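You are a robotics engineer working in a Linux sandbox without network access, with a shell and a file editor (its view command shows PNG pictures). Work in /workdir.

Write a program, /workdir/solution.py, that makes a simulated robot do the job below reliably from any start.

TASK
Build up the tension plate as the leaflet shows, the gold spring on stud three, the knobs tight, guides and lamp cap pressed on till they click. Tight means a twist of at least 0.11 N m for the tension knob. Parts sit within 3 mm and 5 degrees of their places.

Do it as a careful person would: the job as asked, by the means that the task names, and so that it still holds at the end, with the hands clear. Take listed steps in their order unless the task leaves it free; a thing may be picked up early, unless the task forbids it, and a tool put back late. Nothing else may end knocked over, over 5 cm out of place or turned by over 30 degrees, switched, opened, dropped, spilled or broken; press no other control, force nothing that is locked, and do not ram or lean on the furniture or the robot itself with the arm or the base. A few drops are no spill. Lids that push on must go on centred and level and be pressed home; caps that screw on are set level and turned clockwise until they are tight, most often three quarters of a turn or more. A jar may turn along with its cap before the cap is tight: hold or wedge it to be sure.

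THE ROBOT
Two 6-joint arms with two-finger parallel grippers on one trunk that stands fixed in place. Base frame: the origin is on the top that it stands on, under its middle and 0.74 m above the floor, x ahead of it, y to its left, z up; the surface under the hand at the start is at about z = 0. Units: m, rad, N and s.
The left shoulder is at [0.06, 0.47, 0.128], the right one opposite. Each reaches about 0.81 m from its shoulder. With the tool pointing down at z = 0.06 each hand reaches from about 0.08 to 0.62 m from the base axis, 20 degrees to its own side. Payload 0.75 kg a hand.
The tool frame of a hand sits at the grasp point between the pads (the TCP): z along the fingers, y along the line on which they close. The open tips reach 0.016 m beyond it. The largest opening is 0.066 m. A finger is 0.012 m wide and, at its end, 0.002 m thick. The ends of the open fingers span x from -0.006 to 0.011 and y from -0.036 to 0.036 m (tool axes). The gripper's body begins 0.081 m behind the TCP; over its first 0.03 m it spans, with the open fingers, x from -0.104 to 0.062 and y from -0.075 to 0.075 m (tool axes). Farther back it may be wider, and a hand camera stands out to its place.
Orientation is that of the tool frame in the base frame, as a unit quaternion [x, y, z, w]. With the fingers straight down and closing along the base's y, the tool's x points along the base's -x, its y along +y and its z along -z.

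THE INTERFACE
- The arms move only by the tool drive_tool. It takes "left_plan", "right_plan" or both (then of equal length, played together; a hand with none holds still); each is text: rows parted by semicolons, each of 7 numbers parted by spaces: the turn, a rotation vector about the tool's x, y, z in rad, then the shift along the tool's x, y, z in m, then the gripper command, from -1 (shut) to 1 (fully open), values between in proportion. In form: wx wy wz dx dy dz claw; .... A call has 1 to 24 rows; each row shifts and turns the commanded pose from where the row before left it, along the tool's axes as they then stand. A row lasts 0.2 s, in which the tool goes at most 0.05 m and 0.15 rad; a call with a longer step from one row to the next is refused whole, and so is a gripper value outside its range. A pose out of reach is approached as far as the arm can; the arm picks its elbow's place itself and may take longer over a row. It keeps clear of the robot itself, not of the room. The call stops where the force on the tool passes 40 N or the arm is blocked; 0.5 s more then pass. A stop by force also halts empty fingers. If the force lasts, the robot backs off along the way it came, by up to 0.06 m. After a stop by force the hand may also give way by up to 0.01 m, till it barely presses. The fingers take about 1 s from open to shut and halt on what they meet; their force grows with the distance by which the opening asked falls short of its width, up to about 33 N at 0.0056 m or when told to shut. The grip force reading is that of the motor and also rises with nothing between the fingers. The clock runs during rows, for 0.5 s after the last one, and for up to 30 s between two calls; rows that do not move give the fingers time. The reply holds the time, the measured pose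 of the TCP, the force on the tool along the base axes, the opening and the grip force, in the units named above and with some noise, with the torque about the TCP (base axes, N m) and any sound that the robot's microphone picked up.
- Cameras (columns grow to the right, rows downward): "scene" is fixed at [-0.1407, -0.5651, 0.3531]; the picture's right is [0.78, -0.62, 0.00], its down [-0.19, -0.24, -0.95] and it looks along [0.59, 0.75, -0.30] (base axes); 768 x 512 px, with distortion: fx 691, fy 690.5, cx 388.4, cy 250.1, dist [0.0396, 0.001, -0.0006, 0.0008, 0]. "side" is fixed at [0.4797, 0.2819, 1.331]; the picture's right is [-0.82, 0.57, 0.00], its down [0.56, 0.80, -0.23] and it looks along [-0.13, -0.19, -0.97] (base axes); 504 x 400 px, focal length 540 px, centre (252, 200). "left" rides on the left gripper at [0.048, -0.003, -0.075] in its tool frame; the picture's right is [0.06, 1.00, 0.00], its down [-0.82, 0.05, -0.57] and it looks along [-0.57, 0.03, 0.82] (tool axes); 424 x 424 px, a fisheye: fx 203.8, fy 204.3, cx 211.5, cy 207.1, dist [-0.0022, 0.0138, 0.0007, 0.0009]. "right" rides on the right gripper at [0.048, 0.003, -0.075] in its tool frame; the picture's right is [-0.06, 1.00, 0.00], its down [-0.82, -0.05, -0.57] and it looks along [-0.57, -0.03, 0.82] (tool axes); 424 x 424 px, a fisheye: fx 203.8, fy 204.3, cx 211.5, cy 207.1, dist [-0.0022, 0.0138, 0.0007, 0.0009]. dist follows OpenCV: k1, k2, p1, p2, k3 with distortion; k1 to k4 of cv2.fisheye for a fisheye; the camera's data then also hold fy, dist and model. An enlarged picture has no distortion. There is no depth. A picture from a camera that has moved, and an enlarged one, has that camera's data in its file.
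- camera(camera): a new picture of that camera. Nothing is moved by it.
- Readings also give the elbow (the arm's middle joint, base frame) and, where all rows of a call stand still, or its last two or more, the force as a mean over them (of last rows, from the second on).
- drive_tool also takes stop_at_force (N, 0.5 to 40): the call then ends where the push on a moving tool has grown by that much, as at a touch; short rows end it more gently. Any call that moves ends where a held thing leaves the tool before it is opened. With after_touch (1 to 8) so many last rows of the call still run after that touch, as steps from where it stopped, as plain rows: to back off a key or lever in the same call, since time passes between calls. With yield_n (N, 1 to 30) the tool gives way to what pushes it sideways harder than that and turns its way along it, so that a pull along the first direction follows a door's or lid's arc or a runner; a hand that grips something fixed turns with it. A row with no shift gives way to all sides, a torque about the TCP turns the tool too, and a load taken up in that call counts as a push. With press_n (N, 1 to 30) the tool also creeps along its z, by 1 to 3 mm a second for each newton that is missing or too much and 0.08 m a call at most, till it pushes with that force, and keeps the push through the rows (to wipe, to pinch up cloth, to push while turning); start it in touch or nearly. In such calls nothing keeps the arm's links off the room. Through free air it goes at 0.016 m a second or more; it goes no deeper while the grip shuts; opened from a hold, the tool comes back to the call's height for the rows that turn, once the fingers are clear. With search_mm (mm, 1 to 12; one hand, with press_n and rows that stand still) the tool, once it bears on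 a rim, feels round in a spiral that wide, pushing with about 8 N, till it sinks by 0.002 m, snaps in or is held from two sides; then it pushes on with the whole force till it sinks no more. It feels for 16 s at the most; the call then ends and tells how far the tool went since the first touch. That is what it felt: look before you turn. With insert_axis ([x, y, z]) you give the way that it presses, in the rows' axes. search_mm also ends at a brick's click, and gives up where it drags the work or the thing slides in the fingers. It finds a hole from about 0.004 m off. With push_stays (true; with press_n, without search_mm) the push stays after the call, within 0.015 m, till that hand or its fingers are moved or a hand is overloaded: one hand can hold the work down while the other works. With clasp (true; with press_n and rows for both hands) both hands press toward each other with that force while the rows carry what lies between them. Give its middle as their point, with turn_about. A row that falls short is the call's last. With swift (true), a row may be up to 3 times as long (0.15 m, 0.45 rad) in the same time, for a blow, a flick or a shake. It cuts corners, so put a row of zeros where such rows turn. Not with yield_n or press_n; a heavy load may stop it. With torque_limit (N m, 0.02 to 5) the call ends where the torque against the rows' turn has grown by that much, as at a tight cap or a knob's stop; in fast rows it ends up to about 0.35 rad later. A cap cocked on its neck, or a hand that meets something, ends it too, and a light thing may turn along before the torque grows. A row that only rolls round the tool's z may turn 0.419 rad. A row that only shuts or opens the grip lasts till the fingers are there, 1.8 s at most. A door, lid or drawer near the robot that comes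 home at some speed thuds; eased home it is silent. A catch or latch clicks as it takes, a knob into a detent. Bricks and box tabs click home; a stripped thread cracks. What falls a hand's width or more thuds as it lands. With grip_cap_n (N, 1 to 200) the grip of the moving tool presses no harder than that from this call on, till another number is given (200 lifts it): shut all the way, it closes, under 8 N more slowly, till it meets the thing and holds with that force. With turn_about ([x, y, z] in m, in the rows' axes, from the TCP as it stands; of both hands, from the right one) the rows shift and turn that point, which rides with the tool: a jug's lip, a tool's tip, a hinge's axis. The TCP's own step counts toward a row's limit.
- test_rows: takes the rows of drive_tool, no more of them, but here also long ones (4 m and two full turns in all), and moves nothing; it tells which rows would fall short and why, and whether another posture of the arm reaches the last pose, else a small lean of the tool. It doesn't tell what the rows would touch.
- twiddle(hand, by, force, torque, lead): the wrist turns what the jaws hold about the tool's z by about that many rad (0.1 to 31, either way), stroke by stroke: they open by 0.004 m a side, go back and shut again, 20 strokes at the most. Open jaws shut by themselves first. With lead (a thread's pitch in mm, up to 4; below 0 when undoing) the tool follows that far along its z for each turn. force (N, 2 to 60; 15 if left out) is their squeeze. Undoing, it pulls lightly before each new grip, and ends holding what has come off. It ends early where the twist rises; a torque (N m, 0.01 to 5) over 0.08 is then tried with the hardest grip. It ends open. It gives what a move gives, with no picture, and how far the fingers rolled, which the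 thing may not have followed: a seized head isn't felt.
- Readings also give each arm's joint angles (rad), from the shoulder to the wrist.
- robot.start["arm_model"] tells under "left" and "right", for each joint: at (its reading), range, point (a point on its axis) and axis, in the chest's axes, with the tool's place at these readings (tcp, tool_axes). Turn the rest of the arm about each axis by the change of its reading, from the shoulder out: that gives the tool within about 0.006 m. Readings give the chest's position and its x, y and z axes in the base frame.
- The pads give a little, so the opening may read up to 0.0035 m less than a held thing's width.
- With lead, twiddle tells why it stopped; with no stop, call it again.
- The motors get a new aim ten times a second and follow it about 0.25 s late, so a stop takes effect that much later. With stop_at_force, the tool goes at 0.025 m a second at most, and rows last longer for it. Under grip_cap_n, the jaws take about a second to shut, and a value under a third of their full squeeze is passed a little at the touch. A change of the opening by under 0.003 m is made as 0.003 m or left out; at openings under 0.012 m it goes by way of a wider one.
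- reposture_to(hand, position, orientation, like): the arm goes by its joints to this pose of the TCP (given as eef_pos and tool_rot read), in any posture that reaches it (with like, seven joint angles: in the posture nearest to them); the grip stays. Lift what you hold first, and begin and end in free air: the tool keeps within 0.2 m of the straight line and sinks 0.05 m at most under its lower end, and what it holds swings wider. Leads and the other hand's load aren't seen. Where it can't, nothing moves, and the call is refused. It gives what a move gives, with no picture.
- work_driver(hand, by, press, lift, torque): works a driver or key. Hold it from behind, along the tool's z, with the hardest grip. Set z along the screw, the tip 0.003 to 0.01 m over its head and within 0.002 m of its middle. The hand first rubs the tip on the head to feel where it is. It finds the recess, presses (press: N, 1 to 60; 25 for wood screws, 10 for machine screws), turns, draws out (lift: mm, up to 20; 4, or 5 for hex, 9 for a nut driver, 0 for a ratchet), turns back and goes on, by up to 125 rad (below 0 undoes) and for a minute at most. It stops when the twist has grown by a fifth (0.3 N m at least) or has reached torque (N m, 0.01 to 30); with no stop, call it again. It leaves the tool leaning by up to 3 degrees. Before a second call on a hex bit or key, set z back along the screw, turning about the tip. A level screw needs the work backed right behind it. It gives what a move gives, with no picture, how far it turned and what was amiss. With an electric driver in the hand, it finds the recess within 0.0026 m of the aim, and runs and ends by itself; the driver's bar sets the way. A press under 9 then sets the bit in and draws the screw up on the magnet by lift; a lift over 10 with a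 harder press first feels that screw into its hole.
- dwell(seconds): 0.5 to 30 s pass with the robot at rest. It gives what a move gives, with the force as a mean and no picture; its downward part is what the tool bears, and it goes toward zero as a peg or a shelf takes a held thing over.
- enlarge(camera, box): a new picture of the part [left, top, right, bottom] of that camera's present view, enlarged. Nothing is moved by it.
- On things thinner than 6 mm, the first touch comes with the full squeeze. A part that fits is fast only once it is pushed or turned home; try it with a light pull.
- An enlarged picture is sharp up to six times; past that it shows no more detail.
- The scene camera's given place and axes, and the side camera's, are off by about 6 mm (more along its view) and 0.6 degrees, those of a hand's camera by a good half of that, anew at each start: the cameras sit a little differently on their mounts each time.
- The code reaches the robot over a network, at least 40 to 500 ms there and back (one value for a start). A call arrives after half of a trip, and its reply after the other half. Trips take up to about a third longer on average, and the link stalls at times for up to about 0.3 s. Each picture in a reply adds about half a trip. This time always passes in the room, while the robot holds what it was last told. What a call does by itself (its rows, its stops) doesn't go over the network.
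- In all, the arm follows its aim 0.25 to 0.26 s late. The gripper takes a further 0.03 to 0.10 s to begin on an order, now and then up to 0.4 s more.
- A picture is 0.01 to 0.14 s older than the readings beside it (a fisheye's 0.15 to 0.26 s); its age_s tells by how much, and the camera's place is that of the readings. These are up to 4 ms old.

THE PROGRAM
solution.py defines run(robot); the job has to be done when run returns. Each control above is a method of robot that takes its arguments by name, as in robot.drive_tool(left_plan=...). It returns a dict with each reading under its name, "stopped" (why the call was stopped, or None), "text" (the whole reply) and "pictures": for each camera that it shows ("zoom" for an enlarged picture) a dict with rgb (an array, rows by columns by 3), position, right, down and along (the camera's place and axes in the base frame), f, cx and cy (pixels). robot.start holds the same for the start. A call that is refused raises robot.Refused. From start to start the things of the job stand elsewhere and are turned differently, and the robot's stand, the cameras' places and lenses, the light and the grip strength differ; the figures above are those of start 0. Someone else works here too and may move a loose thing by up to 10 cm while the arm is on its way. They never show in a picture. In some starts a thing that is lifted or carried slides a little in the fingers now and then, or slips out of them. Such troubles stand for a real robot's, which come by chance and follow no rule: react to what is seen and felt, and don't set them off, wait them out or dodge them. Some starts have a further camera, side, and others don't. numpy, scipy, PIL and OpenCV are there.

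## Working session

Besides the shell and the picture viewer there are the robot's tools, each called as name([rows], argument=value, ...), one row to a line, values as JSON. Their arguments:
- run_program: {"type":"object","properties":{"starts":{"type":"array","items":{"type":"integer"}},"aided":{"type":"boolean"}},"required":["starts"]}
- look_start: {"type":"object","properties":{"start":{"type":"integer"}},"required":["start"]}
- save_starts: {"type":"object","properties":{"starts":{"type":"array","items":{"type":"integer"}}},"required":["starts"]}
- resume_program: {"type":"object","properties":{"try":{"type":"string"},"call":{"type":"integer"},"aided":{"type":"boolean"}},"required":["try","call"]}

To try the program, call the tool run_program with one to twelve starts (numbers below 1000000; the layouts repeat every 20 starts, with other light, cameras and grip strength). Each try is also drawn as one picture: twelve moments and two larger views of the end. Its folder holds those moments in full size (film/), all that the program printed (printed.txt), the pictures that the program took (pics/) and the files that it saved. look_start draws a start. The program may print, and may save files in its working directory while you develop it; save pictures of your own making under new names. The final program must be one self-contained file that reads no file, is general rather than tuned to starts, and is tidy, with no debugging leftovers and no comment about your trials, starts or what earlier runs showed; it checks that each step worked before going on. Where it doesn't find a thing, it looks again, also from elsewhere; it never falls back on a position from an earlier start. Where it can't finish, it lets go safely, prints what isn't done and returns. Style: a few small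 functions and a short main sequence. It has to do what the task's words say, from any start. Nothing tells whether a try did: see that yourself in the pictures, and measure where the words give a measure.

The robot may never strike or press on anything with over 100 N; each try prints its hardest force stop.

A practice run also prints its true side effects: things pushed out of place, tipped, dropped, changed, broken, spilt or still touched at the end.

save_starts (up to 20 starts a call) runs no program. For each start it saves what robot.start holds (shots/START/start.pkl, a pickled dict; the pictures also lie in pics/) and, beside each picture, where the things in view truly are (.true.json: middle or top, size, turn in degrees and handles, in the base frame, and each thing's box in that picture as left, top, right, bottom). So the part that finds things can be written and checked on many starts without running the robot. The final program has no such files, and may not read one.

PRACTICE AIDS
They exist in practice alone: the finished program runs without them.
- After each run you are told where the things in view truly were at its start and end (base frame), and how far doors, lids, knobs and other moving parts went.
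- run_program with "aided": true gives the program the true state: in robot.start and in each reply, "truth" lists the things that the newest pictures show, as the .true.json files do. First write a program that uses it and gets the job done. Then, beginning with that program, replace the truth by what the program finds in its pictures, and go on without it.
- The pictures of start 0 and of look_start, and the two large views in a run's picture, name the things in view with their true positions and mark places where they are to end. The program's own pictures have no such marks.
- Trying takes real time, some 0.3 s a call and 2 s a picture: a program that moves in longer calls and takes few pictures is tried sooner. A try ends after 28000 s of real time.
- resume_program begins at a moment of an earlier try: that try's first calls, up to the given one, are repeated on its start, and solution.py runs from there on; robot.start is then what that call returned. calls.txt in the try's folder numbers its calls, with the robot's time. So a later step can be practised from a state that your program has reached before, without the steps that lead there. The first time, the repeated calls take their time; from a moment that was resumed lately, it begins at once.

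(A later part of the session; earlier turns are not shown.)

```bash
cd /workdir && cat dev/e_parts.py
```

```text
# ---------------------------------------------------------------- the parts

class Kind:
    """A round part. Its outline and the circles on its top and bottom are given as (radius, height) in mm from the
    end that goes down; hold is the height at which the fingertips take it, tone its colour as `tones` gives it."""

    def __init__(self, name, colour, tone, outline, top, bottom, hold):
        self.name, self.colour, self.tone, self.hold = name, colour, np.array(tone), hold / 1000
        self.rings = [(r / 1000, h / 1000, side) for side, rings in ((1, top), (-1, bottom)) for r, h in rings]
        self.outline = np.array([(0, outline[0][1]), *outline, (0, outline[-1][1])]) / 1000
        self.radius, self.height = self.outline.max(0)
        self.middle, self.opening, self.wide = UP * self.height / 2, 2 * self.radius + .014, self.radius > .009

    def edges(self, eye, width=1.):
        """Points and tangents of the edges that are seen from `eye`, all in the part's own frame.
        Of a part between the fingers only this width along y is seen."""
        points, tangents = self.silhouette(eye)
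        a = np.linspace(0, 2 * np.pi, 60, endpoint=False)
        for r, h, side in self.rings:
            if angle(eye - UP * h, UP * side) < 1:
                points = np.vstack([points, np.c_[r * np.cos(a), r * np.sin(a), h + 0 * a]])
                tangents = np.vstack([tangents, np.c_[-np.sin(a), np.cos(a), 0 * a]])
        seen = np.abs(points[:, 1]) < width / 2
        return points[seen], tangents[seen]

    def silhouette(self, eye):
        (r, h), rho, phi = self.outline.T, np.hypot(*eye[:2]), np.arctan2(eye[1], eye[0])
        nr, nh = unit(np.c_[np.diff(h), -np.diff(r)]).T
        rows = []
        for k in range(1, len(r) - 1):
            a = np.linspace(0, 2 * np.pi, int(r[k] * 7000), endpoint=False)
            facing = [nr[j] * (rho * np.cos(a) - r[k]) + nh[j] * (eye[2] - h[k]) for j in (k - 1, k)]
            rows += [(r[k], h[k], b, nr[k - 1] + nr[k], nh[k - 1] + nh[k], -np.sin(phi + b), np.cos(phi + b), 0)
                     for b in a[facing[0] * facing[1] < 0]]
            graze = (r[k] - nh[k] * (eye[2] - h[k]) / nr[k]) / rho if abs(nr[k]) > .01 else 2
            if abs(graze) < 1:
                n = int(np.hypot(r[k + 1] - r[k], h[k + 1] - h[k]) * 1000 * min(1, 1.5 * rho / np.linalg.norm(eye)))
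                rows += [(r[k] + (r[k + 1] - r[k]) * t, h[k] + (h[k + 1] - h[k]) * t, b, nr[k], nh[k],
                          -nh[k] * np.cos(phi + b), -nh[k] * np.sin(phi + b), nr[k])
                         for b in (np.arccos(graze), -np.arccos(graze)) for t in (np.arange(n) + .5) / max(n, 1)]
        rows = np.array(rows)
        c, s = np.cos(phi + rows[:, 2]), np.sin(phi + rows[:, 2])
        points, tangents = np.c_[rows[:, 0] * c, rows[:, 0] * s, rows[:, 1]], rows[:, 5:]
        rays = unit(points - eye)
        out = unit(np.cross(rays, tangents))
        side = np.sign((out * np.c_[rows[:, 3] * c, rows[:, 3] * s, rows[:, 4]]).sum(1))[:, None]
        beside = (points + .0002 * out * side)[:, None] + rays[:, None] * np.arange(-.03, .03, .0005)[:, None]
        free = ~(np.hypot(beside[..., 0], beside[..., 1]) < np.interp(beside[..., 2], h[1:-1], r[1:-1], 0, 0)).any(1)
        return points[free], (tangents * side)[free]


WASHER = Kind('felt washer', 'red', (.94, -.09, -.85), [(13, 0), (13, 4)], [(13, 4)], [(13, 0)], -1.5)
DISC = Kind('tension disc', 'blue', (-.33, -.62, -.85), [(16, 0), (16, .6), (13, 4), (16, 7.4), (16, 8)], [(16, 8)], [(16, 0)], -1)
SEAT = Kind('spring seat', 'neutral', (0, -.08, -.5), [(13, 0), (13, 8)], [(13, 8), (3.3, 2.1)], [(13, 0), (3.6, 0)], 0)
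SPRING = Kind('silver spring', 'neutral', (.08, .08, -.85), [(5.95, .7), (5.95, 17.3)], [(5.95, 17.3)], [(5.95, .7)], 9.5)
GOLD = Kind('gold spring', 'gold', (.37, 1.2, -1.4), [(5.95, .7), (5.95, 17.3)], [(5.95, 17.3)], [(5.95, .7)], 9.5)
KNOB = Kind('tension knob', 'neutral', (0, -.07, -1.4), [(12, 0), (12, 15.5), (10.1, 18.5)], [(10.1, 18.5)], [(12, 0), (3.6, 0)], 5)
GUIDE = Kind('thread guide', 'neutral', (0, -.05, .05), [(2, 0), (2.7, 1), (2.7, 10), (6.5, 10.01), (6.5, 14), (4.9, 16),
                                                        (6.5, 18), (6.5, 26.1), (5.7, 26.9)], [], [], 14)
CAP = Kind('lamp cap', 'green', (-.96, .7, -.95), [(9.5, 0), (9.5, 9), (8.75, 13.8), (6.1, 17.1), (3.1, 19.2)],
           [(8.75, 13.8)], [(9.5, 0), (6.5, 0)], 4)
COILS = Kind('envelope of a spring', None, None, [(5, .1), (5.9, 1.2), (5.9, 16.8), (5, 17.9)], [], [], 0)
SPRINGS = (SPRING, GOLD)
EITHER_WAY_UP = (WASHER, DISC, *SPRINGS)
LYING = [np.array([np.cos(yaw), np.sin(yaw), 0]) for yaw in YAWS]
TILTED = [np.array([np.sin(tilt) * np.cos(yaw), np.sin(tilt) * np.sin(yaw), np.cos(tilt)]) for tilt in np.radians(np.arange(10, 180, 16))
          for yaw in np.linspace(0, 2 * np.pi, round(22 * np.sin(tilt)), endpoint=False)]


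def tones(view, rgb):
    """Log colour ratios red/green and green/blue and the log brightness, all relative to the plate's."""
    L = np.log(np.maximum(rgb, 0) / view.arm.white + .02)
    return L[..., 0] - L[..., 1], L[..., 1] - L[..., 2], L.mean(-1)


def colour_masks(a, b):
    masks = {'red': (a > .4) & (a - b > .45) & (b < .25), 'blue': b < -.35, 'green': (a < -.35) & (b > .15),
             'gold': (b > .7) & (a < .55) & (a > 0)}
    wood = cv2.medianBlur(np.clip((a + b) * 400, 70, 200).astype(np.uint8), 61) / 400
    tinted = cv2.dilate((masks['blue'] | masks['green'] | (a + b < -.4)).astype(np.uint8), np.ones((9, 9)))
    masks['neutral'] = (a + b < .42 * wood) & (tinted == 0)
    return masks


def name_blob(colour, width, length, shade):
    """The kind of part that a blob of this colour, size (mm) and brightness against its ground is likely to be."""
    if colour == 'neutral':
        if shade < -.27 and width > 16:
            return KNOB
        if width > 21:
            return SEAT
        return GUIDE if shade > .12 and length > 22 else SPRING
    kind = {'red': WASHER, 'blue': DISC, 'green': CAP, 'gold': GOLD}[colour]
    return kind if length > 1400 * kind.radius else None


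def blobs(mask, thinnest):
    """Middle, size and area of each patch as large as a part in a mask of 1 mm pixels. Two that touch are parted."""
    mask = cv2.morphologyEx(mask.astype(np.uint8), cv2.MORPH_CLOSE, np.ones((3, 3)))
    for contour in cv2.findContours(mask, cv2.RETR_EXTERNAL, cv2.CHAIN_APPROX_NONE)[0]:
        points = contour[:, 0]
        along = (points - points.mean(0)) @ np.linalg.svd(points - points.mean(0), full_matrices=False)[2][0]
        for half in (points[along < 0], points[along >= 0]) if 44 < np.ptp(along) < 72 else [points]:
            middle, size, _ = cv2.minAreaRect(half)
            if min(size) >= thinnest and max(size) <= 44:
                yield middle, sorted(size), cv2.fillConvexPoly(np.zeros_like(mask), cv2.convexHull(half), 1)


def spot_parts(view, plate, fixtures):
    """Small things that stand out from the wood or the plate, as (kind, place, slant of the view on it)."""
    def cover(T, points):
        rays = carry(T, points) - eye
        pixels = (rays[:, :2] / rays[:, 2:] * (level - eye[2]) - grid[0]) * 1000
        return cv2.fillConvexPoly(np.zeros(valid.shape, np.uint8), cv2.convexHull(pixels.round().astype(np.int32)), 1) > 0

    eye, grid, level = view.eye[:3, 3], np.arange(-.26, .26, .001), .02
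    rgb, valid = view.plan(frame(p=[*eye[:2], level]), grid, grid)
    a, b, light = tones(view, rgb)
    fingers = finger_points(.066, (-.002, .02, .055))
    for side in (-1, 1):
        valid &= ~cover(view.tool, np.vstack([cube(point, .002) for point in fingers if point[1] * side > 0]))
    face, slab = cover(plate, cube(0, np.r_[PLATE_HALF - .003, 0])), cover(plate, cube(-.012 * UP, np.r_[PLATE_HALF + .002, .012]))
    built = np.any([cover(plate, np.vstack([site + UP * h + (radius + .003) * np.array(LYING) for h in (0, top)]))
                    for site, radius, top in fixtures], axis=0)
    masks, found = colour_masks(a, b), []
    masks['neutral'] &= ~slab | odd_on_plate(a + b, light, face & valid & ~built)
    for colour, mask in masks.items():
        for middle, size, blob in blobs(mask & valid & ~built, 2 if colour in ('red', 'blue') else 7):
            ring = cv2.dilate(blob, np.ones((17, 17))) > cv2.dilate(blob, np.ones((7, 7)))
            on_plate, wood = face[blob > 0].mean() > .5, ring & ~slab
            ground = np.median((a + b)[wood]) if wood.any() else 0
            on_wood = .12 < ground < .7 and abs(np.median((a + b)[blob > 0]) - ground) > .17
            if valid[ring].mean() < .8 or not (on_plate or on_wood):
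                continue
            kind = name_blob(colour, *size, np.median(light[blob > 0]) - np.median(light[ring]) + .45 * on_plate)
            ray = np.r_[grid[0] + np.array(middle) / 1000, level - eye[2]]
            height = PLATE_TOP + .006 if on_plate else .013 if kind in (GUIDE, CAP) else .028
            if kind:
                found.append((kind, eye + ray * (height - eye[2]) / ray[2], angle(ray, -UP)))
    return found


def odd_on_plate(warmth, light, face):
    """Where the plate's face is cooler or darker than itself, its thin printed marks aside."""
    if face.sum() < 1000:
        return np.zeros_like(face)
    odd = (cv2.blur(warmth, (3, 3)) < np.median(warmth[face]) - .04) | (light < np.median(light[face]) - .6)
    return cv2.morphologyEx((odd & face).astype(np.uint8), cv2.MORPH_OPEN, np.ones((5, 5))) > 0


def colour_step(inner, outer):
    """How clearly two colours differ; a mere shadow counts little."""
    d = np.log((np.maximum(outer, 0) + 12) / (np.maximum(inner, 0) + 12))
    light = d.mean(-1, keepdims=True)
    return np.sqrt(np.square(d - light).sum(-1) / .02 ** 2 + (light[..., 0] / .1) ** 2)


def centred_step(inner, outer):
    """The colour steps along lines across an edge, weighted so that a blurred edge peaks at its middle."""
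    level = (inner + outer).mean(-1) + 24
    return colour_step(inner, outer) * level / level.mean(-1, keepdims=True)


def pixels_per_mm(view, T):
    return view.lens['f'] / np.linalg.norm(T[:3, 3]) / 1000


def sight_axes(view, point):
    """Two base-frame directions across the camera's line of sight on a point, and the one along it."""
    sight = unit(point - view.eye[:3, 3])
    across = unit(np.cross(view.eye[:3, 1], sight))
    return np.c_[across, np.cross(sight, across), sight]


def outline_scores(view, kind, poses, shifts, width):
    """How well edges support the part's outline in each of these poses, moved by each of these base-frame shifts.
    Shifts that look the same to within a millimetre are rated together."""
    middle = carry(poses[0], kind.middle)
    axes = sight_axes(view, middle)
    seen = shifts @ axes
    seen = seen[:, :2] / (1 + seen[:, 2:] / np.linalg.norm(middle - view.eye[:3, 3]))
    cells, index = np.unique(np.round(seen, 3) @ [1, 1j], return_inverse=True)
    moves, scores = np.c_[cells.real, cells.imag] @ axes[:, :2].T @ view.eye[:3, :3], []
    for T in inv(view.eye) @ poses:
        points, tangents = (e[::2] for e in kind.edges(inv(T)[:3, 3], width))
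        step = edge_normals(view, T, points, tangents)[1] * max(1, .7 * pixels_per_mm(view, T))
        uv = project(view.lens, carry(T, points) + moves[:, None])
        rating = colour_step(view.sample(uv - step), view.sample(uv + step))
        scores.append((rating / (rating + 6)).mean(1)[index])
    return np.array(scores)


def fit_part(views, kind, pose, doubt, width):
    """Refine a part's base-frame pose on each view in turn; also gives the share of its edges that was found."""
    shares = []
    for view in views:
        T = inv(view.eye) @ pose
        scale = pixels_per_mm(view, T)
        T, doubt, on = fit_edges(view, T, lambda T: kind.edges(inv(T)[:3, 3], width), centred_step, doubt,
                                 [max(1.5, mm * scale, 1.8 * scale * (kind is COILS)) for mm in (1.2, .8, .5, .4)], .08 * scale)
        pose, doubt = view.eye @ T, doubt + spread(.0005, .002)
        shares.append(on.mean())
    return pose, np.mean(shares)


def match_part(views, kind, poses, span, axes=np.eye(3), tilt=(.02, .02), width=1.):
    """The best fit within `span` (along these axes) of any of the poses, and the share of its edges found.
    The part may be turned by about `tilt` round its x and y."""
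    grid = np.stack(np.meshgrid(*[np.arange(-round(s * 1000), round(s * 1000) + 1) / 1000 for s in span]), -1).reshape(-1, 3)
    scores = np.mean([outline_scores(view, kind, poses, grid @ axes.T, width) for view in views], axis=0)
    scores -= .02 * np.square(grid / span).sum(1)
    fits = []
    for k in np.resize(np.argsort(-scores.max(1)), 4):
        doubt, best = spread(0, (*tilt, 1e-4)), grid[scores[k].argmax()]
        shift = poses[k][:3, :3].T @ axes * np.minimum(np.divide(span, 2), .001)
        doubt[:3, :3] = shift @ shift.T
        fits.append(fit_part(views, kind, frame(p=axes @ best) @ poses[k], doubt, width))
        scores[k, np.linalg.norm(grid - best, axis=1) < .0019] -= 1
    return max(fits, key=lambda fit: fit[1] - .1 * (fit is not fits[0] and len(poses) == 1))


def outlined(views, kind, place):
    """The views and the shape to look for. A spring is too busy to match as it is, so its coils are filled in."""
    if kind not in SPRINGS:
        return views, kind
    views = [copy(view) for view in views]
    for view in views:
        scale = pixels_per_mm(view, inv(view.eye) @ frame(p=place))
        disc, L = cv2.getStructuringElement(cv2.MORPH_ELLIPSE, (int(4 * scale) | 1,) * 2), np.log(np.maximum(view.rgb, 0) + 12)
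        busy = (cv2.morphologyEx(L, cv2.MORPH_CLOSE, disc) - cv2.morphologyEx(L, cv2.MORPH_OPEN, disc)).mean(-1)
        busy = cv2.morphologyEx(np.clip(busy, .1, .3), cv2.MORPH_CLOSE, disc)
        view.rgb = np.dstack([cv2.GaussianBlur(30 + 500 * busy, (0, 0), .3 * scale)] * 3)
    return views, COILS


def locate_part(views, kind, place):
    """The pose of a part that rests in any way near this place, and the share of its edges that was found."""
    def match(axes, tilt, span):
        return match_part(views, shape, [resting(kind, place, axis) for axis in axes], span, tilt=tilt)

    (views, shape), either = outlined(views, kind, place), kind in EITHER_WAY_UP
    level = [([UP] + [-UP] * (not either), (.02, .02)), (LYING[:12] if either else LYING, (.15, .02))]
    fits = [match(*attitudes, (.013, .013, .02)) for attitudes in level]
    place = carry(max(fits, key=lambda fit: fit[1])[0], kind.middle)
    fits += [match(*attitudes, (.004, .004, .006)) for attitudes in level]
    if max(share for _, share in fits) < .7:
        pose, share = match([axis for axis in TILTED if axis[2] > 0 or not either], (.15, .15), (.007, .007, .009))
        fits.append((pose, share - (.2 if shape is COILS else .08)))
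    dbg('    fits', np.array([f[1] for f in fits]))
    pose, share = max(fits, key=lambda fit: fit[1])
    axis = pose[:3, 2] * (-1 if either and pose[2, 2] < 0 else 1)
    axis = UP * np.sign(axis[2]) if abs(axis[2]) > .99 else unit(axis * [1, 1, 0]) if abs(axis[2]) < .1 else axis
    return resting(kind, carry(pose, kind.middle), axis), share


def track_part(view, kind, pose):
    """How far a part has moved across the line of sight from this pose, and the share of its edges that was found."""
    middle = carry(pose, kind.middle)
    seen, share = match_part(*outlined([view], kind, middle), [pose], (.006, .006, .0004), sight_axes(view, middle))
    return carry(seen, kind.middle) - middle, share


def locate_load(view, kind, load, opening):
    """The tool-frame pose of a held part, which may have slid from this one, or swung between the pads if it is wide,
    and the share of its edges that was found."""
    def match(swings, tilt):
        poses = [view.tool @ turned(load, [0, by, 0], GRIP - .004 * UP) for by in swings]
        pose, share = match_part([view], kind, poses, (.0004, .005, .0004), axes, (.01, tilt), opening if wide else 1.)
        return inv(view.tool) @ pose, share

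    sight = unit(carry(view.tool @ load, kind.middle) - view.eye[:3, 3])
    axes = np.c_[view.tool[:3, 1], np.cross(sight, view.tool[:3, 1]), sight]
    wide = kind.wide and abs(load[1, 2]) < .7
    fit = match([0], .02)
    swung = match(np.arange(-6, 7) * .12, .06) if wide and fit[1] < .6 else fit
    return swung if swung[1] > fit[1] + .15 else fit


def looks_like(views, kind, pose):
    """Whether the pictures show the part's colour, and a spring's coils, where it would be in this pose."""
    colours = []
    for view in views:
        T = inv(view.eye) @ pose
        inside = .7 * kind.edges(inv(T)[:3, 3])[0] + .3 * kind.middle
        colours.append(view.sample(project(view.lens, carry(T, inside))))
    miss = (np.median(tones(views[0], np.vstack(colours)), axis=1) - kind.tone) / ((.2, .2, .6) + np.abs(kind.tone) * (.3, .4, 0))
    dbg('    tone', miss)
    return np.abs(miss).max() < 1 and (kind not in SPRINGS or shows_coils(views, pose))


def shows_coils(views, pose):
    return np.mean([coil_texture(view, pose) for view in views]) > .028


def coil_texture(view, pose):
    """How much fine detail there is where a spring in this pose would show its coils."""
    T = inv(view.eye) @ pose
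    grey, scale = np.log(np.maximum(view.rgb, 0) + 10).mean(-1), pixels_per_mm(view, T)
    detail = np.abs(cv2.GaussianBlur(grey, (0, 0), .15 * scale) - cv2.GaussianBlur(grey, (0, 0), .45 * scale))
    a, h = np.meshgrid(np.arctan2(*inv(T)[1::-1, 3]) + np.linspace(-1, 1, 15), np.linspace(.002, .016, 30))
    return np.median(view.sample(project(view.lens, carry(T, np.dstack([.0058 * np.cos(a), .0058 * np.sin(a), h]))), detail))


def resting(kind, place, axis):
    """The pose of a part with its middle at `place` and its upper end along `axis`."""
    side = unit(np.cross(UP, axis)) if abs(axis[2]) < .99 else np.array([0., 1., 0.])
    R = np.c_[np.cross(side, axis), side, axis]
    return frame(R, place - R @ kind.middle)
```

```bash
cd /workdir && cat dev/b_arm.py
```

```text
# ---------------------------------------------------------------- pictures

class View:
    """One picture of a hand camera, with the joint readings it was taken at."""

    def __init__(self, arm, picture):
        self.arm, self.lens = arm, picture
        self.rgb = cv2.GaussianBlur(picture['rgb'].astype(np.float32), (0, 0), .6)
        self.read = arm.ik(camera_pose(picture) @ inv(arm.given_mount), arm.read)

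    @property
    def tool(self):
        return self.arm.fk(self.read + self.arm.offset)

    @property
    def eye(self):
        return self.tool @ self.arm.mount

    def sample(self, uv, image=None):
        image = self.rgb if image is None else image
        at = np.asarray(uv, np.float32).reshape(-1, uv.shape[-2], 2)
        out = cv2.remap(image, at[..., 0], at[..., 1], cv2.INTER_CUBIC, borderMode=cv2.BORDER_REPLICATE)
        return out.reshape(uv.shape[:-1] + image.shape[2:])

    def shows(self, P):
        uv = project(self.lens, P)
        size = np.array(self.rgb.shape[1::-1])
        return np.all((uv > 4) & (uv < size - 5), axis=-1) & (unit(P)[..., 2] > .5)

    def plan(self, T, xs, ys):
        """The picture spread on the xy plane of the base-frame pose T, and where it is valid."""
        X, Y = np.meshgrid(xs, ys)
        P = carry(inv(self.eye) @ T, np.dstack([X, Y, 0 * X]))
        return self.sample(project(self.lens, P)), self.shows(P)


def camera_pose(picture):
    axes = np.array([picture['right'], picture['down'], picture['along']]).T
    return frame(Rotation.from_matrix(axes).as_matrix(), picture['position'])


def project(lens, P):
    """Pixels of camera-frame points."""
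    centre = [lens['cx'], lens['cy']]
    if lens.get('model') != 'fisheye':
        return P[..., :2] / np.maximum(P[..., 2:], 1e-6) * lens['f'] + centre
    r = np.linalg.norm(P[..., :2], axis=-1, keepdims=True) + 1e-12
    t = np.arctan2(r, P[..., 2:])
    t = t * (1 + sum(k * t ** (2 * i + 2) for i, k in enumerate(lens['dist'])))
    return P[..., :2] / r * t * [lens['f'], lens['fy']] + centre


# ---------------------------------------------------------------- arms

JOINTS = [0, 1, 3, 4, 5, 6]
SLACK = np.array([4, 10, 5, 4, 3, 5]) * 1e-3  # how far friction lets each joint trail its command
STIFFNESS = np.array([80, 265, 227, 60, 90, 15])  # of each joint, N m per rad
UPPER_ARM, FOREARM, HAND = .3058, .3, .2
STRETCH = .599                                 # longest distance from shoulder to wrist
SAFE = .125                                    # TCP height at which a held part clears the work
BODY = np.array([[x, y, z] for z in (-.081, -.14) for side in (-1, 1) for x, y in
                 [(-.104, .03 * side), (-.07, .03 * side), (-.03, .075 * side), (.03, .075 * side), (.062, .03 * side),
                  (.083 * side - .021, 0)]])


def finger_points(opening, backs):
    """Points on the fingers at these distances from their tips, in the tool frame."""
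    return np.array([GRIP + [(.005 + .25 * back) * i, (opening / 2 + thickness) * j, -back]
                     for back in backs for thickness in (0, .002 + .4 * back) for i in (-1, 0, 1) for j in (-1, 1)])


def room_around(T):
    """How far the gripper's body stays from the leaflets, the trunk, the bench and the clutter at its ends."""
    x, y, z = np.moveaxis(carry(T, BODY), -1, 0)
    return np.min([.53 + .25 * z - x, np.hypot(x, y) - .06, z - .035, np.maximum(.33 - np.abs(y), z - .07)], (0, -1))


class Arm:
    """An arm, moved in true poses: its readings corrected by the calibrated joint offsets."""

    def __init__(self, robot, side):
        self.robot, self.side, self.sign = robot, side, 1 if side == 'left' else -1
        model, chest = robot.start['arm_model'][side], np.array(robot.start['chest position'])
        self.home = np.array(model['at'])[JOINTS]
        self.points = np.array(model['point'])[JOINTS] + chest
        self.axes = unit(np.array(model['axis'])[JOINTS])
        self.limits = np.array(model['range'])[JOINTS]
        axes = Rotation.from_matrix(np.array(model['tool_axes']).T).as_matrix()
        self.home_tool = frame(axes, model['tcp'] + chest)
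        self.shoulder = self.points[1]
        self.mirror = np.array([-self.sign, 1, 1, -self.sign, 1, -self.sign])
        self.lens = robot.start['pictures'][side]
        self.given_mount = self.mount = inv(self.home_tool) @ camera_pose(self.lens)
        self.offset, self.lead, self.claw = np.zeros(6), np.zeros(6), 1.
        self.load, self.clicks = None, 0
        self.note(robot.start)

    def fk(self, q, jacobian=False):
        T, axes, points = np.eye(4), [], []
        for axis, point, turn in zip(self.axes, self.points, q - self.home):
            axes.append(T[:3, :3] @ axis)
            points.append(carry(T, point))
            R = rot(axis * turn)
            T = T @ frame(R, point - R @ point)
        T = T @ self.home_tool
        if not jacobian:
            return T
        return T, np.vstack([np.cross(axes, T[:3, 3] - points).T, np.transpose(axes)])

    def ik(self, T, q):
        for _ in range(60):
            F, J = self.fk(q, True)
            miss = np.r_[T[:3, 3] - F[:3, 3], rotvec(T[:3, :3] @ F[:3, :3].T)]
            if np.abs(miss).max() < 1e-6:
                break
            step = np.linalg.solve(J.T @ J + 1e-7 * np.eye(6), J.T @ miss)
            q = q + step * min(1, .3 / np.abs(step).max())
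        return q

    def wrist(self, T):
        return T[..., :3, 3] - HAND * T[..., :3, 2] - self.shoulder

    def leaned(self, T, reach=STRETCH, about=GRIP):
        """T, leaned about one of its points just so far that the wrist is within reach of the shoulder."""
        tips = carry(T, about)
        for _ in range(200):
            if np.linalg.norm(self.wrist(T)) <= reach:
                break
            T = turned(T, .004 * unit(np.cross(T[:3, 2], tips - self.shoulder)), tips)
        return T

    def rough_postures(self, poses):
        """The elbow-up joint angles of an ideal arm for a stack of poses."""
        x, y, z = self.wrist(poses).T
        bend = np.arccos(np.clip((x * x + y * y + z * z - UPPER_ARM ** 2 - FOREARM ** 2) / (2 * UPPER_ARM * FOREARM), -1, 1))
        heading = np.arctan2(y, x)
        pitch = np.arctan2(np.hypot(x, y), z) + np.arctan2(UPPER_ARM * np.sin(bend), FOREARM + UPPER_ARM * np.cos(bend))
        M = Rotation.from_euler('ZY', np.c_[heading, pitch]).inv().as_matrix() @ poses[:, :3, :3]
        return np.c_[heading, pitch - bend - .196, bend + .196, np.arctan2(M[:, 1, 2], M[:, 0, 2]),
                     np.arccos(np.clip(M[:, 2, 2], -1, 1)), np.arctan2(M[:, 2, 1], -M[:, 2, 0])] * self.mirror

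    def allows(self, q, margin):
        read = q - self.offset
        inside = np.all((read > self.limits[:, 0] + margin) & (read < self.limits[:, 1] - margin), axis=-1)
        return inside & (q[..., 4] > .15 + margin) & (np.abs(q[..., 3]) < 2.1 - margin)

    def posture(self, T):
        """The joint angles for T, or None if it is out of reach."""
        if np.linalg.norm(self.wrist(T)) > STRETCH + 1e-4:
            return None
        q = self.ik(T, self.rough_postures(T[None])[0])
        return q if self.allows(q, .03) and np.abs(gap(self.fk(q), T)).max() < 1e-4 else None

    def strain(self, poses):
        """How hard each pose is for this arm: 0 is easy, and it is infinite out of reach."""
        stretch, q = np.linalg.norm(self.wrist(poses), axis=-1), self.rough_postures(poses)
        cost = np.maximum(stretch - .54, 0) / .01 + np.maximum(stretch - .575, 0) / .002 + np.maximum(.8 - q[:, 4], 0) / .08
        return np.where((stretch < .594) & self.allows(q, .25), cost, np.inf)

    def note(self, reply):
        self.reply = reply
        self.clicks += 'snap' in str(reply.get('heard'))
        T = frame(Rotation.from_quat(self.reading('tool_rot')).as_matrix(), self.reading('eef_pos'))
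        self.read = self.ik(T, np.array(self.reading('joint angles'))[JOINTS])

    def reading(self, name):
        return self.reply[f'{self.side}_{name}']

    @property
    def q(self):
        return self.read + self.offset

    @property
    def pose(self):
        return self.fk(self.q)

    @property
    def wrench(self):
        return np.r_[self.reading('ft_force'), self.reading('moment')]

    def push(self, way=-UP):
        """The force with which the hand bears this way."""
        return -way @ self.reading('ft_force')

    def drive(self, rows, hold=0, **options):
        """Play rows of (turn, shift) and then stand still for `hold` rows."""
        rows = list(rows) + [np.zeros(6)] * hold
        plan = ';'.join(' '.join(f'{x:.4f}' for x in (*row, self.claw)) for row in rows)
        self.note(self.robot.drive_tool(**{f'{self.side}_plan': plan}, **options))
        if self.load is not None and 'left the tool' in str(self.reply['stopped']):
            self.load = None
            raise Trouble(f'a part slipped out of the {self.side} hand')
        return self.reply['stopped']

    def follow(self, path, **options):
        """Go through a list of postures, leading each joint by its friction."""
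        for first in range(0, len(path), 22):
            command, last, lead, rows = self.fk(self.read + self.lead), self.read, self.lead.copy(), []
            for q in path[first:first + 22]:
                q = q - self.offset
                lead += np.clip(4 * np.abs(q - last) / SLACK, 0, 1) * (.9 * SLACK * np.sign(q - last) - lead)
                step, last = gap(command, self.fk(q + lead)), q
                step = np.round(step / max(1, np.linalg.norm(step[:3]) / .049, np.linalg.norm(step[3:]) / .148), 4)
                command = nudge(command, step)
                rows.append(np.roll(step, 3))
            stopped = self.drive(rows, hold=2 * (first + 22 >= len(path)), **options)
            self.lead = np.clip(last + lead - self.read, -SLACK, SLACK) * (not stopped)
            if stopped:
                return stopped

    def line(self, start, goal):
        """Postures that take the TCP straight from one posture to another."""
        a, b = self.fk(start)[:3, 3], self.fk(goal)[:3, 3]
        turn = np.abs(goal - start)
        n = int(max(np.linalg.norm(b - a) / .03, turn.sum() / .17, turn.max() / .09)) + 1
        path = []
        for t in np.arange(1, n) / n:
            q = start + (goal - start) * t
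            path.append(self.ik(self.leaned(frame(self.fk(q)[:3, :3], a + (b - a) * t)), q))
        return path + [goal]

    def path(self, *poses):
        """Postures that lead through the poses on straight lines."""
        path = [self.q]
        for T in poses:
            q = self.posture(self.leaned(T))
            if q is None:
                raise Trouble(f'a pose is out of the {self.side} arm\'s reach')
            path += self.line(path[-1], q)
        return path[1:]

    def move(self, *poses):
        self.must(self.follow(self.path(*poses)))

    def travel(self, T):
        """Go to T by way of a height that clears everything on the bench."""
        here = self.pose
        ends = [raised(P, max(SAFE - P[2, 3], 0)) for P in (here, T)]
        path = self.path(*ends, T)
        if min(room_around(self.fk(q)) for q in path) < min(0, room_around(here), room_around(T)) - .002:
            inner = [frame(P[:3, :3], np.clip(P[:3, 3], [.23, -1, .17], [.4, 1, 1])) for P in ends]
            path = self.path(ends[0], *inner, ends[1], T)
        self.must(self.follow(path))

    def must(self, stopped):
        if stopped:
            raise Trouble(f'the {self.side} arm was {stopped}')

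    def shift(self, by, rows=1, hold=1, **options):
        """Move the TCP by a small base-frame vector without any commanded turn."""
        _, true = self.fk(self.q, True)
        T, read = self.fk(self.read, True)
        turn = np.linalg.solve(np.vstack([true[:3], read[3:]]), np.r_[by, 0, 0, 0])
        step = T[:3, :3].T @ read[:3] @ turn
        aim = self.read + self.lead + turn
        steps = np.diff(np.round(np.outer(np.arange(rows + 1) / rows, step), 4), axis=0)
        stopped = self.drive([np.r_[0, 0, 0, s] for s in steps], hold, **options)
        self.lead = np.clip(aim - self.read, -SLACK, SLACK) * (not stopped)
        return stopped

    def close_in(self, point, goal, gaps, force=None, way=-UP):
        """Bring a point of the tool frame along `way` to each of these gaps (mm) from the goal, steering as it goes.
        Tells whether it met a resistance of this force."""
        free, options = self.push(way), {'stop_at_force': force} if force else {}
        for left in gaps:
            miss = goal - carry(self.pose, point)
            ahead, aside = max(miss @ way - left / 1000, 0), miss - way * (miss @ way)
            if ahead > .0006 or np.linalg.norm(aside) > .0007:
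                if self.shift(way * ahead + .7 * aside, rows=2, **options) or self.push(way) - free > (force or 15):
                    return True
        return False

    def bear(self, force, point, free):
        """Press straight down at a point of the tool frame with this force above the `free` wrench. This is
        commanded by the joint torques that it takes, since a plain command downward would also push sideways."""
        T, J = self.fk(self.read, True)
        wanted = free + force * np.r_[UP, np.cross(T[:3, :3] @ point, UP)]
        turn = J.T @ (self.wrench - wanted) / STIFFNESS
        self.lead = np.zeros(6)
        return self.drive([np.roll(gap(T, self.fk(self.read + turn)), 3) / 3] * 3, hold=3)

    def creep(self, force, way, **options):
        """Creep along a base-frame direction until the hand bears with this force."""
        self.lead = np.zeros(6)
        self.drive([], hold=8, press_n=force, insert_axis=(way @ self.pose[:3, :3]).tolist(), **options)

    def roll(self, by, step=.4, sink=0., **options):
        rows = int(abs(by) / step) + 1
        return self.drive([np.r_[0, 0, by, 0, 0, sink] / rows] * rows, hold=2, **options)

    def withdraw(self, by):
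        """Leave along a base-frame vector, slowly at first."""
        self.move(*(frame(p=by * t) @ self.pose for t in (.04, .08, .14, .22, .35, .6, 1)))

    def set_jaws(self, opening, force=200):
        self.claw = float(np.clip(opening / .033 - 1, -1, 1))
        rest, self.lead = gap(self.fk(self.read + self.lead), self.fk(self.read)), np.zeros(6)
        self.drive([np.roll(rest, 3)], hold=6, grip_cap_n=force)
        return self.reading('opening')

    def park(self):
        rest = hanging([.3, .45 * self.sign, .26])
        if np.linalg.norm(gap(self.pose, rest)[:3]) > .03:
            self.travel(rest)

    def look(self, points=None, margin=6):
        """A picture: the whole view, or enlarged on these base-frame points."""
        if points is None:
            view = View(self, self.robot.camera(camera=self.side)['pictures'][self.side])
        else:
            uv = project(self.lens, carry(inv(self.pose @ self.mount), points))
            middle, half = (uv.min(0) + uv.max(0)) / 2, max(np.ptp(uv, axis=0).max() / 2 + margin, 30)
            box = np.clip([*(middle - half), *(middle + half)], 0, 424)
            view = View(self, self.robot.enlarge(camera=self.side, box=box.tolist())['pictures']['zoom'])
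        self.lead, self.read = np.clip(self.lead + self.read - view.read, -SLACK, SLACK), view.read
        return view


class Trouble(Exception):
    """A step did not go as planned."""
```

```bash
cd /workdir && cat dev/f_plan.py dev/x_dbg.py; cat tmp/lib.py tmp/ed.py tmp/g4.py
```

```text
# ---------------------------------------------------------------- planning

DEGREES = np.arange(-180, 180, 5)
PITCHES = np.array([frame(DOWN @ rot([0, pitch, 0])) for pitch in np.radians(DEGREES)])
SPINS = np.array([frame(rot(UP * yaw)) for yaw in YAWS])
ENDWISE = np.array([frame(rot([side * np.pi / 2, 0, 0])) for side in (-1, 1)])
POOR_VIEW = np.maximum(-DEGREES, 0) / 4  # the cost of fitting a part with the camera on the low side
RELAY_COST = 7
TRAY_HALF, TRAY_TOP = np.array([.1, .086]), .018
HAND_POINTS = np.vstack([BODY, finger_points(.028, (.012, .026, .04, .055, .07))])
Route = namedtuple('Route', 'cost picker grip fitter pitch')


class Bench:
    """The arms and what is known of the things around them."""

    def __init__(self, robot):
        self.arms = [Arm(robot, 'left'), Arm(robot, 'right')]
        self.plate = None
        self.trays = []  # poses of the boards that the parts come on
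        self.pegs = []   # places of the pegs on these boards
        self.loose = []  # (kind, place) of the parts still to be fitted
        self.snags = []  # places of the fingertips where something unseen stood in their way
        self.done = []   # the steps that are finished
        self.asides = cycle((0, .05, -.05))

    def use(self, arm):
        """Take the other arm out of this one's way."""
        self.arms[self.arms[0] is arm].park()
        return arm

    def clearance(self, poses):
        """How far the hand stays from everything but the thing between its fingers."""
        posts = [(*p[:2], .018, .086) for p in carry(self.plate, STUDS)]
        posts += [(*p[:2], .012, .05) for p in carry(self.plate, [*HOLES, LAMP])]
        posts += [(*p[:2], kind.radius + .004, p[2] + .014) for kind, p in self.loose]
        room, tips, P = room_around(poses), carry(poses, GRIP[None])[:, 0], carry(poses, HAND_POINTS)
        for x, y, radius, top in posts:
            gaps = np.maximum(np.hypot(P[..., 0] - x, P[..., 1] - y) - radius, P[..., 2] - top).min(1)
            room = np.minimum(room, np.where(flat_distance(tips, [x, y, 0]) < .02, 1, gaps))
        return room

    def fixtures(self):
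        """What the plate bears, as (site, radius, height)."""
        bare = [(site, .003, STUD_HEIGHT) for site in STUDS] + [(LAMP, .0065, .01)]
        return bare + [(step.site, step.kind.radius, step.foot + step.kind.height) for step in self.done]

    def posts(self):
        """All small things that may stand in the way of the fingertips, as rows of x, y, radius and top."""
        posts = [(*carry(self.plate, site)[:2], radius, PLATE_TOP + top) for site, radius, top in self.fixtures()]
        posts += [(*p[:2], kind.radius + .002, p[2] + max(kind.height / 2, .007)) for kind, p in self.loose]
        return np.array(posts + [(*p[:2], .006, .03) for p in self.pegs] + [(*p[:2], .004, p[2]) for p in self.snags])

    def crowding(self, poses, opening):
        """The cost of having the open fingers near a post or near the side of the plate or a tray."""
        points, tips = finger_points(opening, np.arange(0, .03, .004)), carry(poses, GRIP[None])[:, 0]
        cost, P = np.zeros(len(poses)), carry(poses, points)
        for x, y, radius, top in self.posts():
            away = flat_distance(tips, [x, y, 0])
            if away.min() < .07:
                room = np.maximum(np.hypot(P[..., 0] - x, P[..., 1] - y) - radius, P[..., 2] - top).min(1)
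                cost += (away > .005) * np.maximum(.004 - room, 0) ** 2 / .001 ** 2
        for slab, half in [(self.plate, PLATE_HALF)] + [(tray, TRAY_HALF) for tray in self.trays]:
            S = carry(inv(slab), P)
            beside = (np.abs(S[..., :2].mean(1)) > half).any(1) & (S[..., 2].min(1) < 0)
            room = np.maximum((np.abs(S[..., :2]) - half).max(-1), S[..., 2]).min(1)
            cost += beside * np.maximum(.005 - room, 0) ** 2 / .001 ** 2
        return cost

    def cost(self, arm, poses):
        """How awkward each of these tool poses is: 0 is easy, and it is infinite if it can't be taken."""
        flat = poses.reshape(-1, 4, 4)
        slope = np.abs(flat[:, 2, 1])
        cost = np.where((slope < .3) & (lean(flat) < .72), (lean(flat) + slope) / .1, np.inf)
        some = cost < np.inf
        if some.any():
            room = self.clearance(flat[some])
            cost[some] += arm.strain(flat[some]) + np.where(room < 0, np.inf, np.maximum(.015 - room, 0) / .003)
        return cost.reshape(poses.shape[:-2])

    def easiest(self, arm, poses, extra=0):
        cost = self.cost(arm, poses) + extra
        if cost.min() == np.inf:
            raise Trouble(f'the {arm.side} arm finds no way to reach there')
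        return poses.reshape(-1, 4, 4)[cost.argmin()]

    def pivot(self, place, height, roll, upright):
        """An arm and a pose at this height over a place in which it can roll its wrist so far both ways.
        The hand leans the less for it, the greater `upright` is."""
        leans = [np.zeros(3)] + [by * np.array([np.cos(a), np.sin(a), 0])
                                 for by in (.04, .08, .12, .16, .22, .3, .45, .6) for a in YAWS[::2]]
        poses = np.array([turned(hanging(place, yaw), by, place) for by in leans for yaw in YAWS]) @ frame(p=-height * UP)
        rolled = poses[:, None] @ np.array([frame(rot(UP * by)) for by in np.linspace(-roll, roll, 9)])
        free = self.clearance(rolled.reshape(-1, 4, 4)).reshape(-1, 9).min(1) > .003
        cost = np.array([np.where(free & (np.abs(arm.rough_postures(poses)[:, 5]) < 2.85 - roll), arm.strain(poses), np.inf)
                         + lean(poses) * upright + flat_distance(place, arm.shoulder) for arm in self.arms])
        if cost.min() == np.inf:
            raise Trouble('no hand can turn above a part')
        k, best = np.unravel_index(cost.argmin(), cost.shape)
        return self.use(self.arms[k]), poses[best]


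def lean(poses):
    return np.arccos(np.clip(-poses[..., 2, 2], -1, 1))


def is_upright(pose):
    return pose[2, 2] >= .7


def is_lying(pose):
    return abs(pose[2, 2]) < .7


def lowest_tip(poses, opening):
    """The height of the lowest corner of the fingertips."""
    return carry(poses, cube(GRIP, np.array([.005, opening / 2, 0])))[..., 2].min(-1)


def grips_at(height):
    """Tool poses in a part's frame with the fingertips on its axis, by their pitch to it and their turn about it."""
    return frame(p=UP * height) @ SPINS @ PITCHES[:, None] @ frame(p=-GRIP)


def grips(kind, pose):
    """Blocks of tool poses that take a resting part, each with its opening. The first block has a row for each pitch
    and leaves the upper end of a part that is not upright free for the other hand. A lying part can also be taken
    farther up, or by its ends."""
    def block(poses, hold, opening, depth):
        poses = pose @ poses
        poses[..., 2, 3] += carry(pose, UP * hold)[2] - depth - lowest_tip(poses, opening)
        return poses, opening

    if not is_lying(pose):
        hold = kind.hold if pose[2, 2] > 0 else .0065
        return [block(grips_at(hold), hold, 2 * kind.radius + .01, 0)]
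    by_its_foot = grips_at(.0015)
    by_its_foot[..., 2, 3] -= .0095 * np.cos(np.radians(DEGREES))[:, None]
    across = [(by_its_foot, .0015)] + [(grips_at(share * kind.height), share * kind.height) for share in (.5, .85)]
    by_its_ends = frame(p=kind.middle) @ SPINS @ ENDWISE[:, None] @ frame(p=-GRIP)
    return [block(*grip, 2 * kind.radius + .006, .004) for grip in across] + [block(by_its_ends, kind.height / 2, kind.height + .007, .004)]


def grip_costs(bench, kind, pose, lift=0.):
    """The cost of the easiest grip in each row, for both arms, if the part must also be held this much higher."""
    rows = []
    for poses, opening in grips(kind, pose):
        costs = np.max([[bench.cost(arm, raised(poses, height)) for height in {0, lift}] for arm in bench.arms], 1)
        costs[:, lean(poses) > .62] = np.inf
        some = costs.min(0) < np.inf
        if some.any():
            costs[:, some] += bench.crowding(poses[some], opening)
        rows.append(costs.min(-1))
    return np.hstack(rows)


def route(bench, kind, take, put, one_grip):
    """The cheapest way with these grip costs: in one grip, or else from hand to hand, for which the two grips must
    differ in pitch so much that the fingers get past each other."""
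    if one_grip:
        k, row = np.unravel_index((take + put).argmin(), take.shape)
        return Route((take + put).min(), bench.arms[k], row, bench.arms[k], row)
    spare = np.abs(DEGREES)[:, None] - (78 + 2.4 * np.abs(DEGREES) if kind.wide else 70)
    cost = take[:, :len(PITCHES), None] + np.where(spare < 0, np.inf, np.maximum(15 - spare, 0) / 5) + put[::-1, None]
    k, grip, pitch = np.unravel_index(cost.argmin(), cost.shape)
    return Route(cost.min(), bench.arms[k], grip, bench.arms[1 - k], pitch)


def stages(kind, spots, axes):
    """Poses in which a part rests on these spots with its upper end along these axes."""
    return [resting(kind, spot + UP * (kind.height / 2 if axis[2] else kind.radius), axis) for spot in spots for axis in axes]


def relay(bench, kind, pose, take, put, spots):
    """The ways to a set-down on each of the spots, their costs counting the way on from there, with the pose at the spot."""
    options, axes = [], LYING[::4] if is_lying(pose) else [UP * np.sign(pose[2, 2])]
    for stage in stages(kind, spots, axes + [UP] if kind.wide and not is_upright(pose) else axes):
        between = grip_costs(bench, kind, stage)
        way = route(bench, kind, take, between, is_upright(pose) == is_upright(stage))
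        onward = route(bench, kind, between, put, is_upright(stage))
        options.append((way._replace(cost=way.cost + RELAY_COST + onward.cost), stage))
    return options


def free_spots(bench, arm):
    """Some places in the middle of the bench where the wood is bare and flat."""
    grid, spots = np.arange(-.2, .2, .002), []
    plane = frame(p=[.28, 0, .01])
    bench.use(arm).travel(hanging([.28, .048 * arm.sign, .255], arm.sign * np.pi / 2))
    view = arm.look()
    rgb, valid = view.plan(plane, grid, grid)
    a, b, light = tones(view, cv2.GaussianBlur(rgb, (0, 0), .8))
    step = sum(cv2.morphologyEx(t, cv2.MORPH_GRADIENT, np.ones((4, 4))) for t in (a, b, .4 * light))
    X, Y = np.meshgrid(grid, grid)
    places = carry(plane, np.dstack([X, Y, 0 * X - .004]))
    bare = valid & (step < .12) & (a + b > .12) & np.all([flat_distance(places, post[:3]) > post[2] for post in bench.posts()], 0)
    room = cv2.distanceTransform(bare.astype(np.uint8), cv2.DIST_L2, 5) * .002 * ((places[..., 0] > .14) & (places[..., 0] < .44))
    dbg_save('spots', (view, rgb, step, room.copy()))
    while room.max() > .026 and len(spots) < 12:
        spots.append(places.reshape(-1, 3)[room.argmax()].copy())
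        room *= flat_distance(places, spots[-1]) > .04
    return spots


def meeting(giver, taker, kind, pitch):
    """Where the giver should hold the part for the taker, and the taker's grip in the part's frame."""
    holds = grips_at(kind.hold if kind.wide else max(kind.hold, .0125))[pitch]
    R = (giver.load @ holds)[:, :3, :3]
    misfit = np.abs(R[:, 1, 1]) if kind.wide else 1 - np.abs(R[:, 1, 1]) + np.maximum(R[:, 2, 0], 0)
    turns = np.array([frame(R) for R in Rotation.random(4000, random_state=0).as_matrix()])
    best = (np.inf, None, None)
    for hold, x, y in product(holds[misfit < misfit.min() + .02], (.24, .3, .36), (-.06, 0, .06)):
        gives = frame(p=[x, y, .22]) @ turns @ frame(p=-GRIP)
        takes = gives @ giver.load @ hold
        cost = 2 * lean(takes) / .1 + lean(gives) / .1
        for arm, poses in ((giver, gives), (taker, takes), (taker, takes @ frame(p=-.1 * UP))):
            apart = (poses[:, 1, 2] * arm.sign < .05) & (room_around(poses) > .04)
            cost += np.where(apart, arm.strain(poses), np.inf)
        if cost.min() < best[0]:
            best = (cost.min(), gives[cost.argmin()], hold)
    if best[0] == np.inf:
        raise Trouble(f'the hands find no way to pass on the {kind.name}')
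    return best[1:]




# ---- development only
import pickle, time, os
np.set_printoptions(precision=2, suppress=True, linewidth=200)
class Counting:
    def __init__(s, robot): s._r = robot; s.start = robot.start; s.Refused = robot.Refused; s.n = 0; s.log = []
    def __getattr__(s, name):
        if name.startswith('_'): raise AttributeError(name)
        f = getattr(s._r, name)
        def call(**kw):
            r = f(**kw); s.n += 1
            s.log.append((s.n, name, kw, {k: v for k, v in r.items() if k != 'pictures'}))
            return r
        return call
    def __getstate__(s): return {'n': s.n, 'start': s.start, 'log': []}
    def __setstate__(s, d): s.__dict__.update(d)
def _vget(s):
    d = dict(s.__dict__); d.pop('rgb'); return d
def _vset(s, d):
    s.__dict__.update(d); s.rgb = cv2.GaussianBlur(s.lens['rgb'].astype(np.float32), (0, 0), .6)
View.__getstate__ = _vget; View.__setstate__ = _vset
class _P(pickle.Pickler):
    def persistent_id(s, o):
        if isinstance(o, type) and o.__name__ in ('View', 'Arm', 'Calibration', 'Counting', 'Bench', 'Step'): return o.__name__
        if type(o).__name__ == 'Kind': return [k for k, v in globals().items() if v is o and k.isupper()][0]
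class _U(pickle.Unpickler):
    def persistent_load(s, n): return globals()[n]
def save(o, f):
    with open(f, 'wb') as h: _P(h).dump(o)
def load(f):
    with open(f, 'rb') as h: return _U(h).load()
def fix_white(D):
    for a in D['arms']:
        if hasattr(a,'white'): continue
        cs=[]
        for v in D['views']:
            if v.arm is not a: continue
            r,ok=v.plan(D['cal'].plate,np.arange(-.1,.1,.005),np.arange(-.05,.05,.005)); ok&=r.max(2)>90
            if ok.sum()>100: cs.append(np.median(r[ok],0))
        a.white=np.median(cs,0)
def box(p,w): return p+np.array([[x,y,z] for x in(-w,w) for y in(-w,w) for z in(-w/2,w/2)])*[1,1,1]
def say(a,tag): dbg(tag,a.reply['t'],'tips',carry(a.pose,GRIP)*1e3,'F',a.reading('ft_force'),'open',a.reading('opening'),'grip',a.reading('grasp_force'),extra(a))

_R = [None]
def dbg(*a):
    r = _R[0]
    print(f'[{r.n} {next((l[3]["t"] for l in r.log[::-1] if "t" in l[3]), 0):.0f}]' if r is not None and r.log else '', *a, file=open('dbg.txt', 'a'))
def old_bench(robot, f):
    D = load(f); fix_white(D); b = Bench.__new__(Bench); b.arms = D['arms']; b.plate = D['cal'].plate; b.loose = []
    for a in b.arms: a.robot = robot; a.load = None; a.clicks = 0; a.mirror = np.array([-a.sign, 1, 1, -a.sign, 1, -a.sign])
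    note_parts(b, D['views'])
    return b
def wake(robot, f):
    b = load(f)
    for a in b.arms: a.robot = robot
    b.asides = cycle((0, .05, -.05))
    return b
def keep(bench):

    b = _copy.copy(bench); b.__dict__.pop('debug', None); b.__dict__.pop('views', None); b.__dict__.pop('calibration', None); b.asides = None
    save(b, f'state{_R[0].n}.pkl')

def extra(a): return [l for l in a.reply['text'].split('\n') if not l.startswith(('left', 'right', 'chest', 't:', 'stops so', 'truth'))]

import copy as _copy
_S = []
def _freeze(o):
    if isinstance(o, View):
        v = View.__new__(View); v.__dict__.update(o.__dict__); v.arm = _copy.copy(o.arm); v.arm.robot = None; v.arm.reply = None
        v.arm.lens = {k: x for k, x in v.arm.lens.items() if k != 'rgb'}; v.rgb = None
        return v
    return type(o)(map(_freeze, o)) if type(o) in (list, tuple) else o
def dbg_save(tag, o):
    if _R[0] is not None: _S.append((_R[0].n, tag, _freeze(o)))
def dump(robot):
    pickle.dump(robot.log, open('log.pkl', 'wb')); save(_S, 'seen.pkl')

_T0 = time.time()
def dbg_start(robot):
    import atexit
    _R[0] = Counting(robot); atexit.register(dump, _R[0])
    return _R[0]
def dbg_step(bench, steps):
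    dbg('DONE; next', steps and steps[0].name, 'real', round(time.time() - _T0), 'cpu', round(time.process_time()))
    keep(bench)
    if len(steps) % 3 == 0: dump(_R[0])
import sys,glob; sys.path+=['/workdir/tmp']
for _f in sorted(glob.glob('/workdir/dev/[a-h]_*.py'))+['/workdir/dev/x_dbg.py']: exec(compile(open(_f).read(),_f,'exec'))
from mont import mont
def bgr(v): return v.lens['rgb'][...,::-1].copy()
def dots(im,uv,c,r=1):
    for u in np.clip(uv,-999,1999): cv2.circle(im,(int(round(u[0]*8)),int(round(u[1]*8))),int(r*8),c,-1,cv2.LINE_AA,3)
def fix_white(D):
    for a in D['arms']:
        if hasattr(a,'white'): continue
        cs=[]
        for v in D['views']:
            if v.arm is not a: continue
            r,ok=v.plan(D['cal'].plate,np.arange(-.1,.1,.005),np.arange(-.05,.05,.005)); ok&=r.max(2)>90
            if ok.sum()>100: cs.append(np.median(r[ok],0))
        a.white=np.median(cs,0)
def sub(f,a,b,n=1):
    f='/workdir/dev/'+f; s=open(f).read(); assert s.count(a)>=1,(f,a); open(f,'w').write(s.replace(a,b) if n==0 else s.replace(a,b,n))
def between(f,a,b,new):
    f='/workdir/dev/'+f; s=open(f).read(); i=s.index(a); j=s.index(b,i+1) if b else len(s); open(f,'w').write(s[:i]+new+s[j:])
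import sys,glob,pickle,re,numpy as np
for run in sorted(sum([glob.glob('runs/'+g) for g in sys.argv[1:]],[])):
    L={n:(name,kw,r) for n,name,kw,r in pickle.load(open(run+'/log.pkl','rb'))}; txt=open(run+'/dbg.txt').read().split('\n'); out=[]
    for i,l in enumerate(txt):
        if ' offered ' in l and i+3<len(txt) and ' at ' in txt[i+2]:
            n=int(txt[i+2][1:].split()[0])+1; side=txt[i+1].split()[3]; other='left' if side=='right' else 'right'
            kind=txt[i-1].split()[4]; v=re.findall(r'\[([^\]]*)\]',l)[1].split()
            at=re.findall(r'\[([^\]]*)\]',txt[i+2])[1].split()
            try: out.append(f"{kind[:3]}:{L[n][2][side+'_opening']*1e3:.1f}>{L[n+1][2][side+'_opening']*1e3:.1f}>{L[n+4][2][side+'_opening']*1e3:.1f}(z{float(v[2]):.1f})")
            except Exception as e: pass
    print(run[5:],*out)
```

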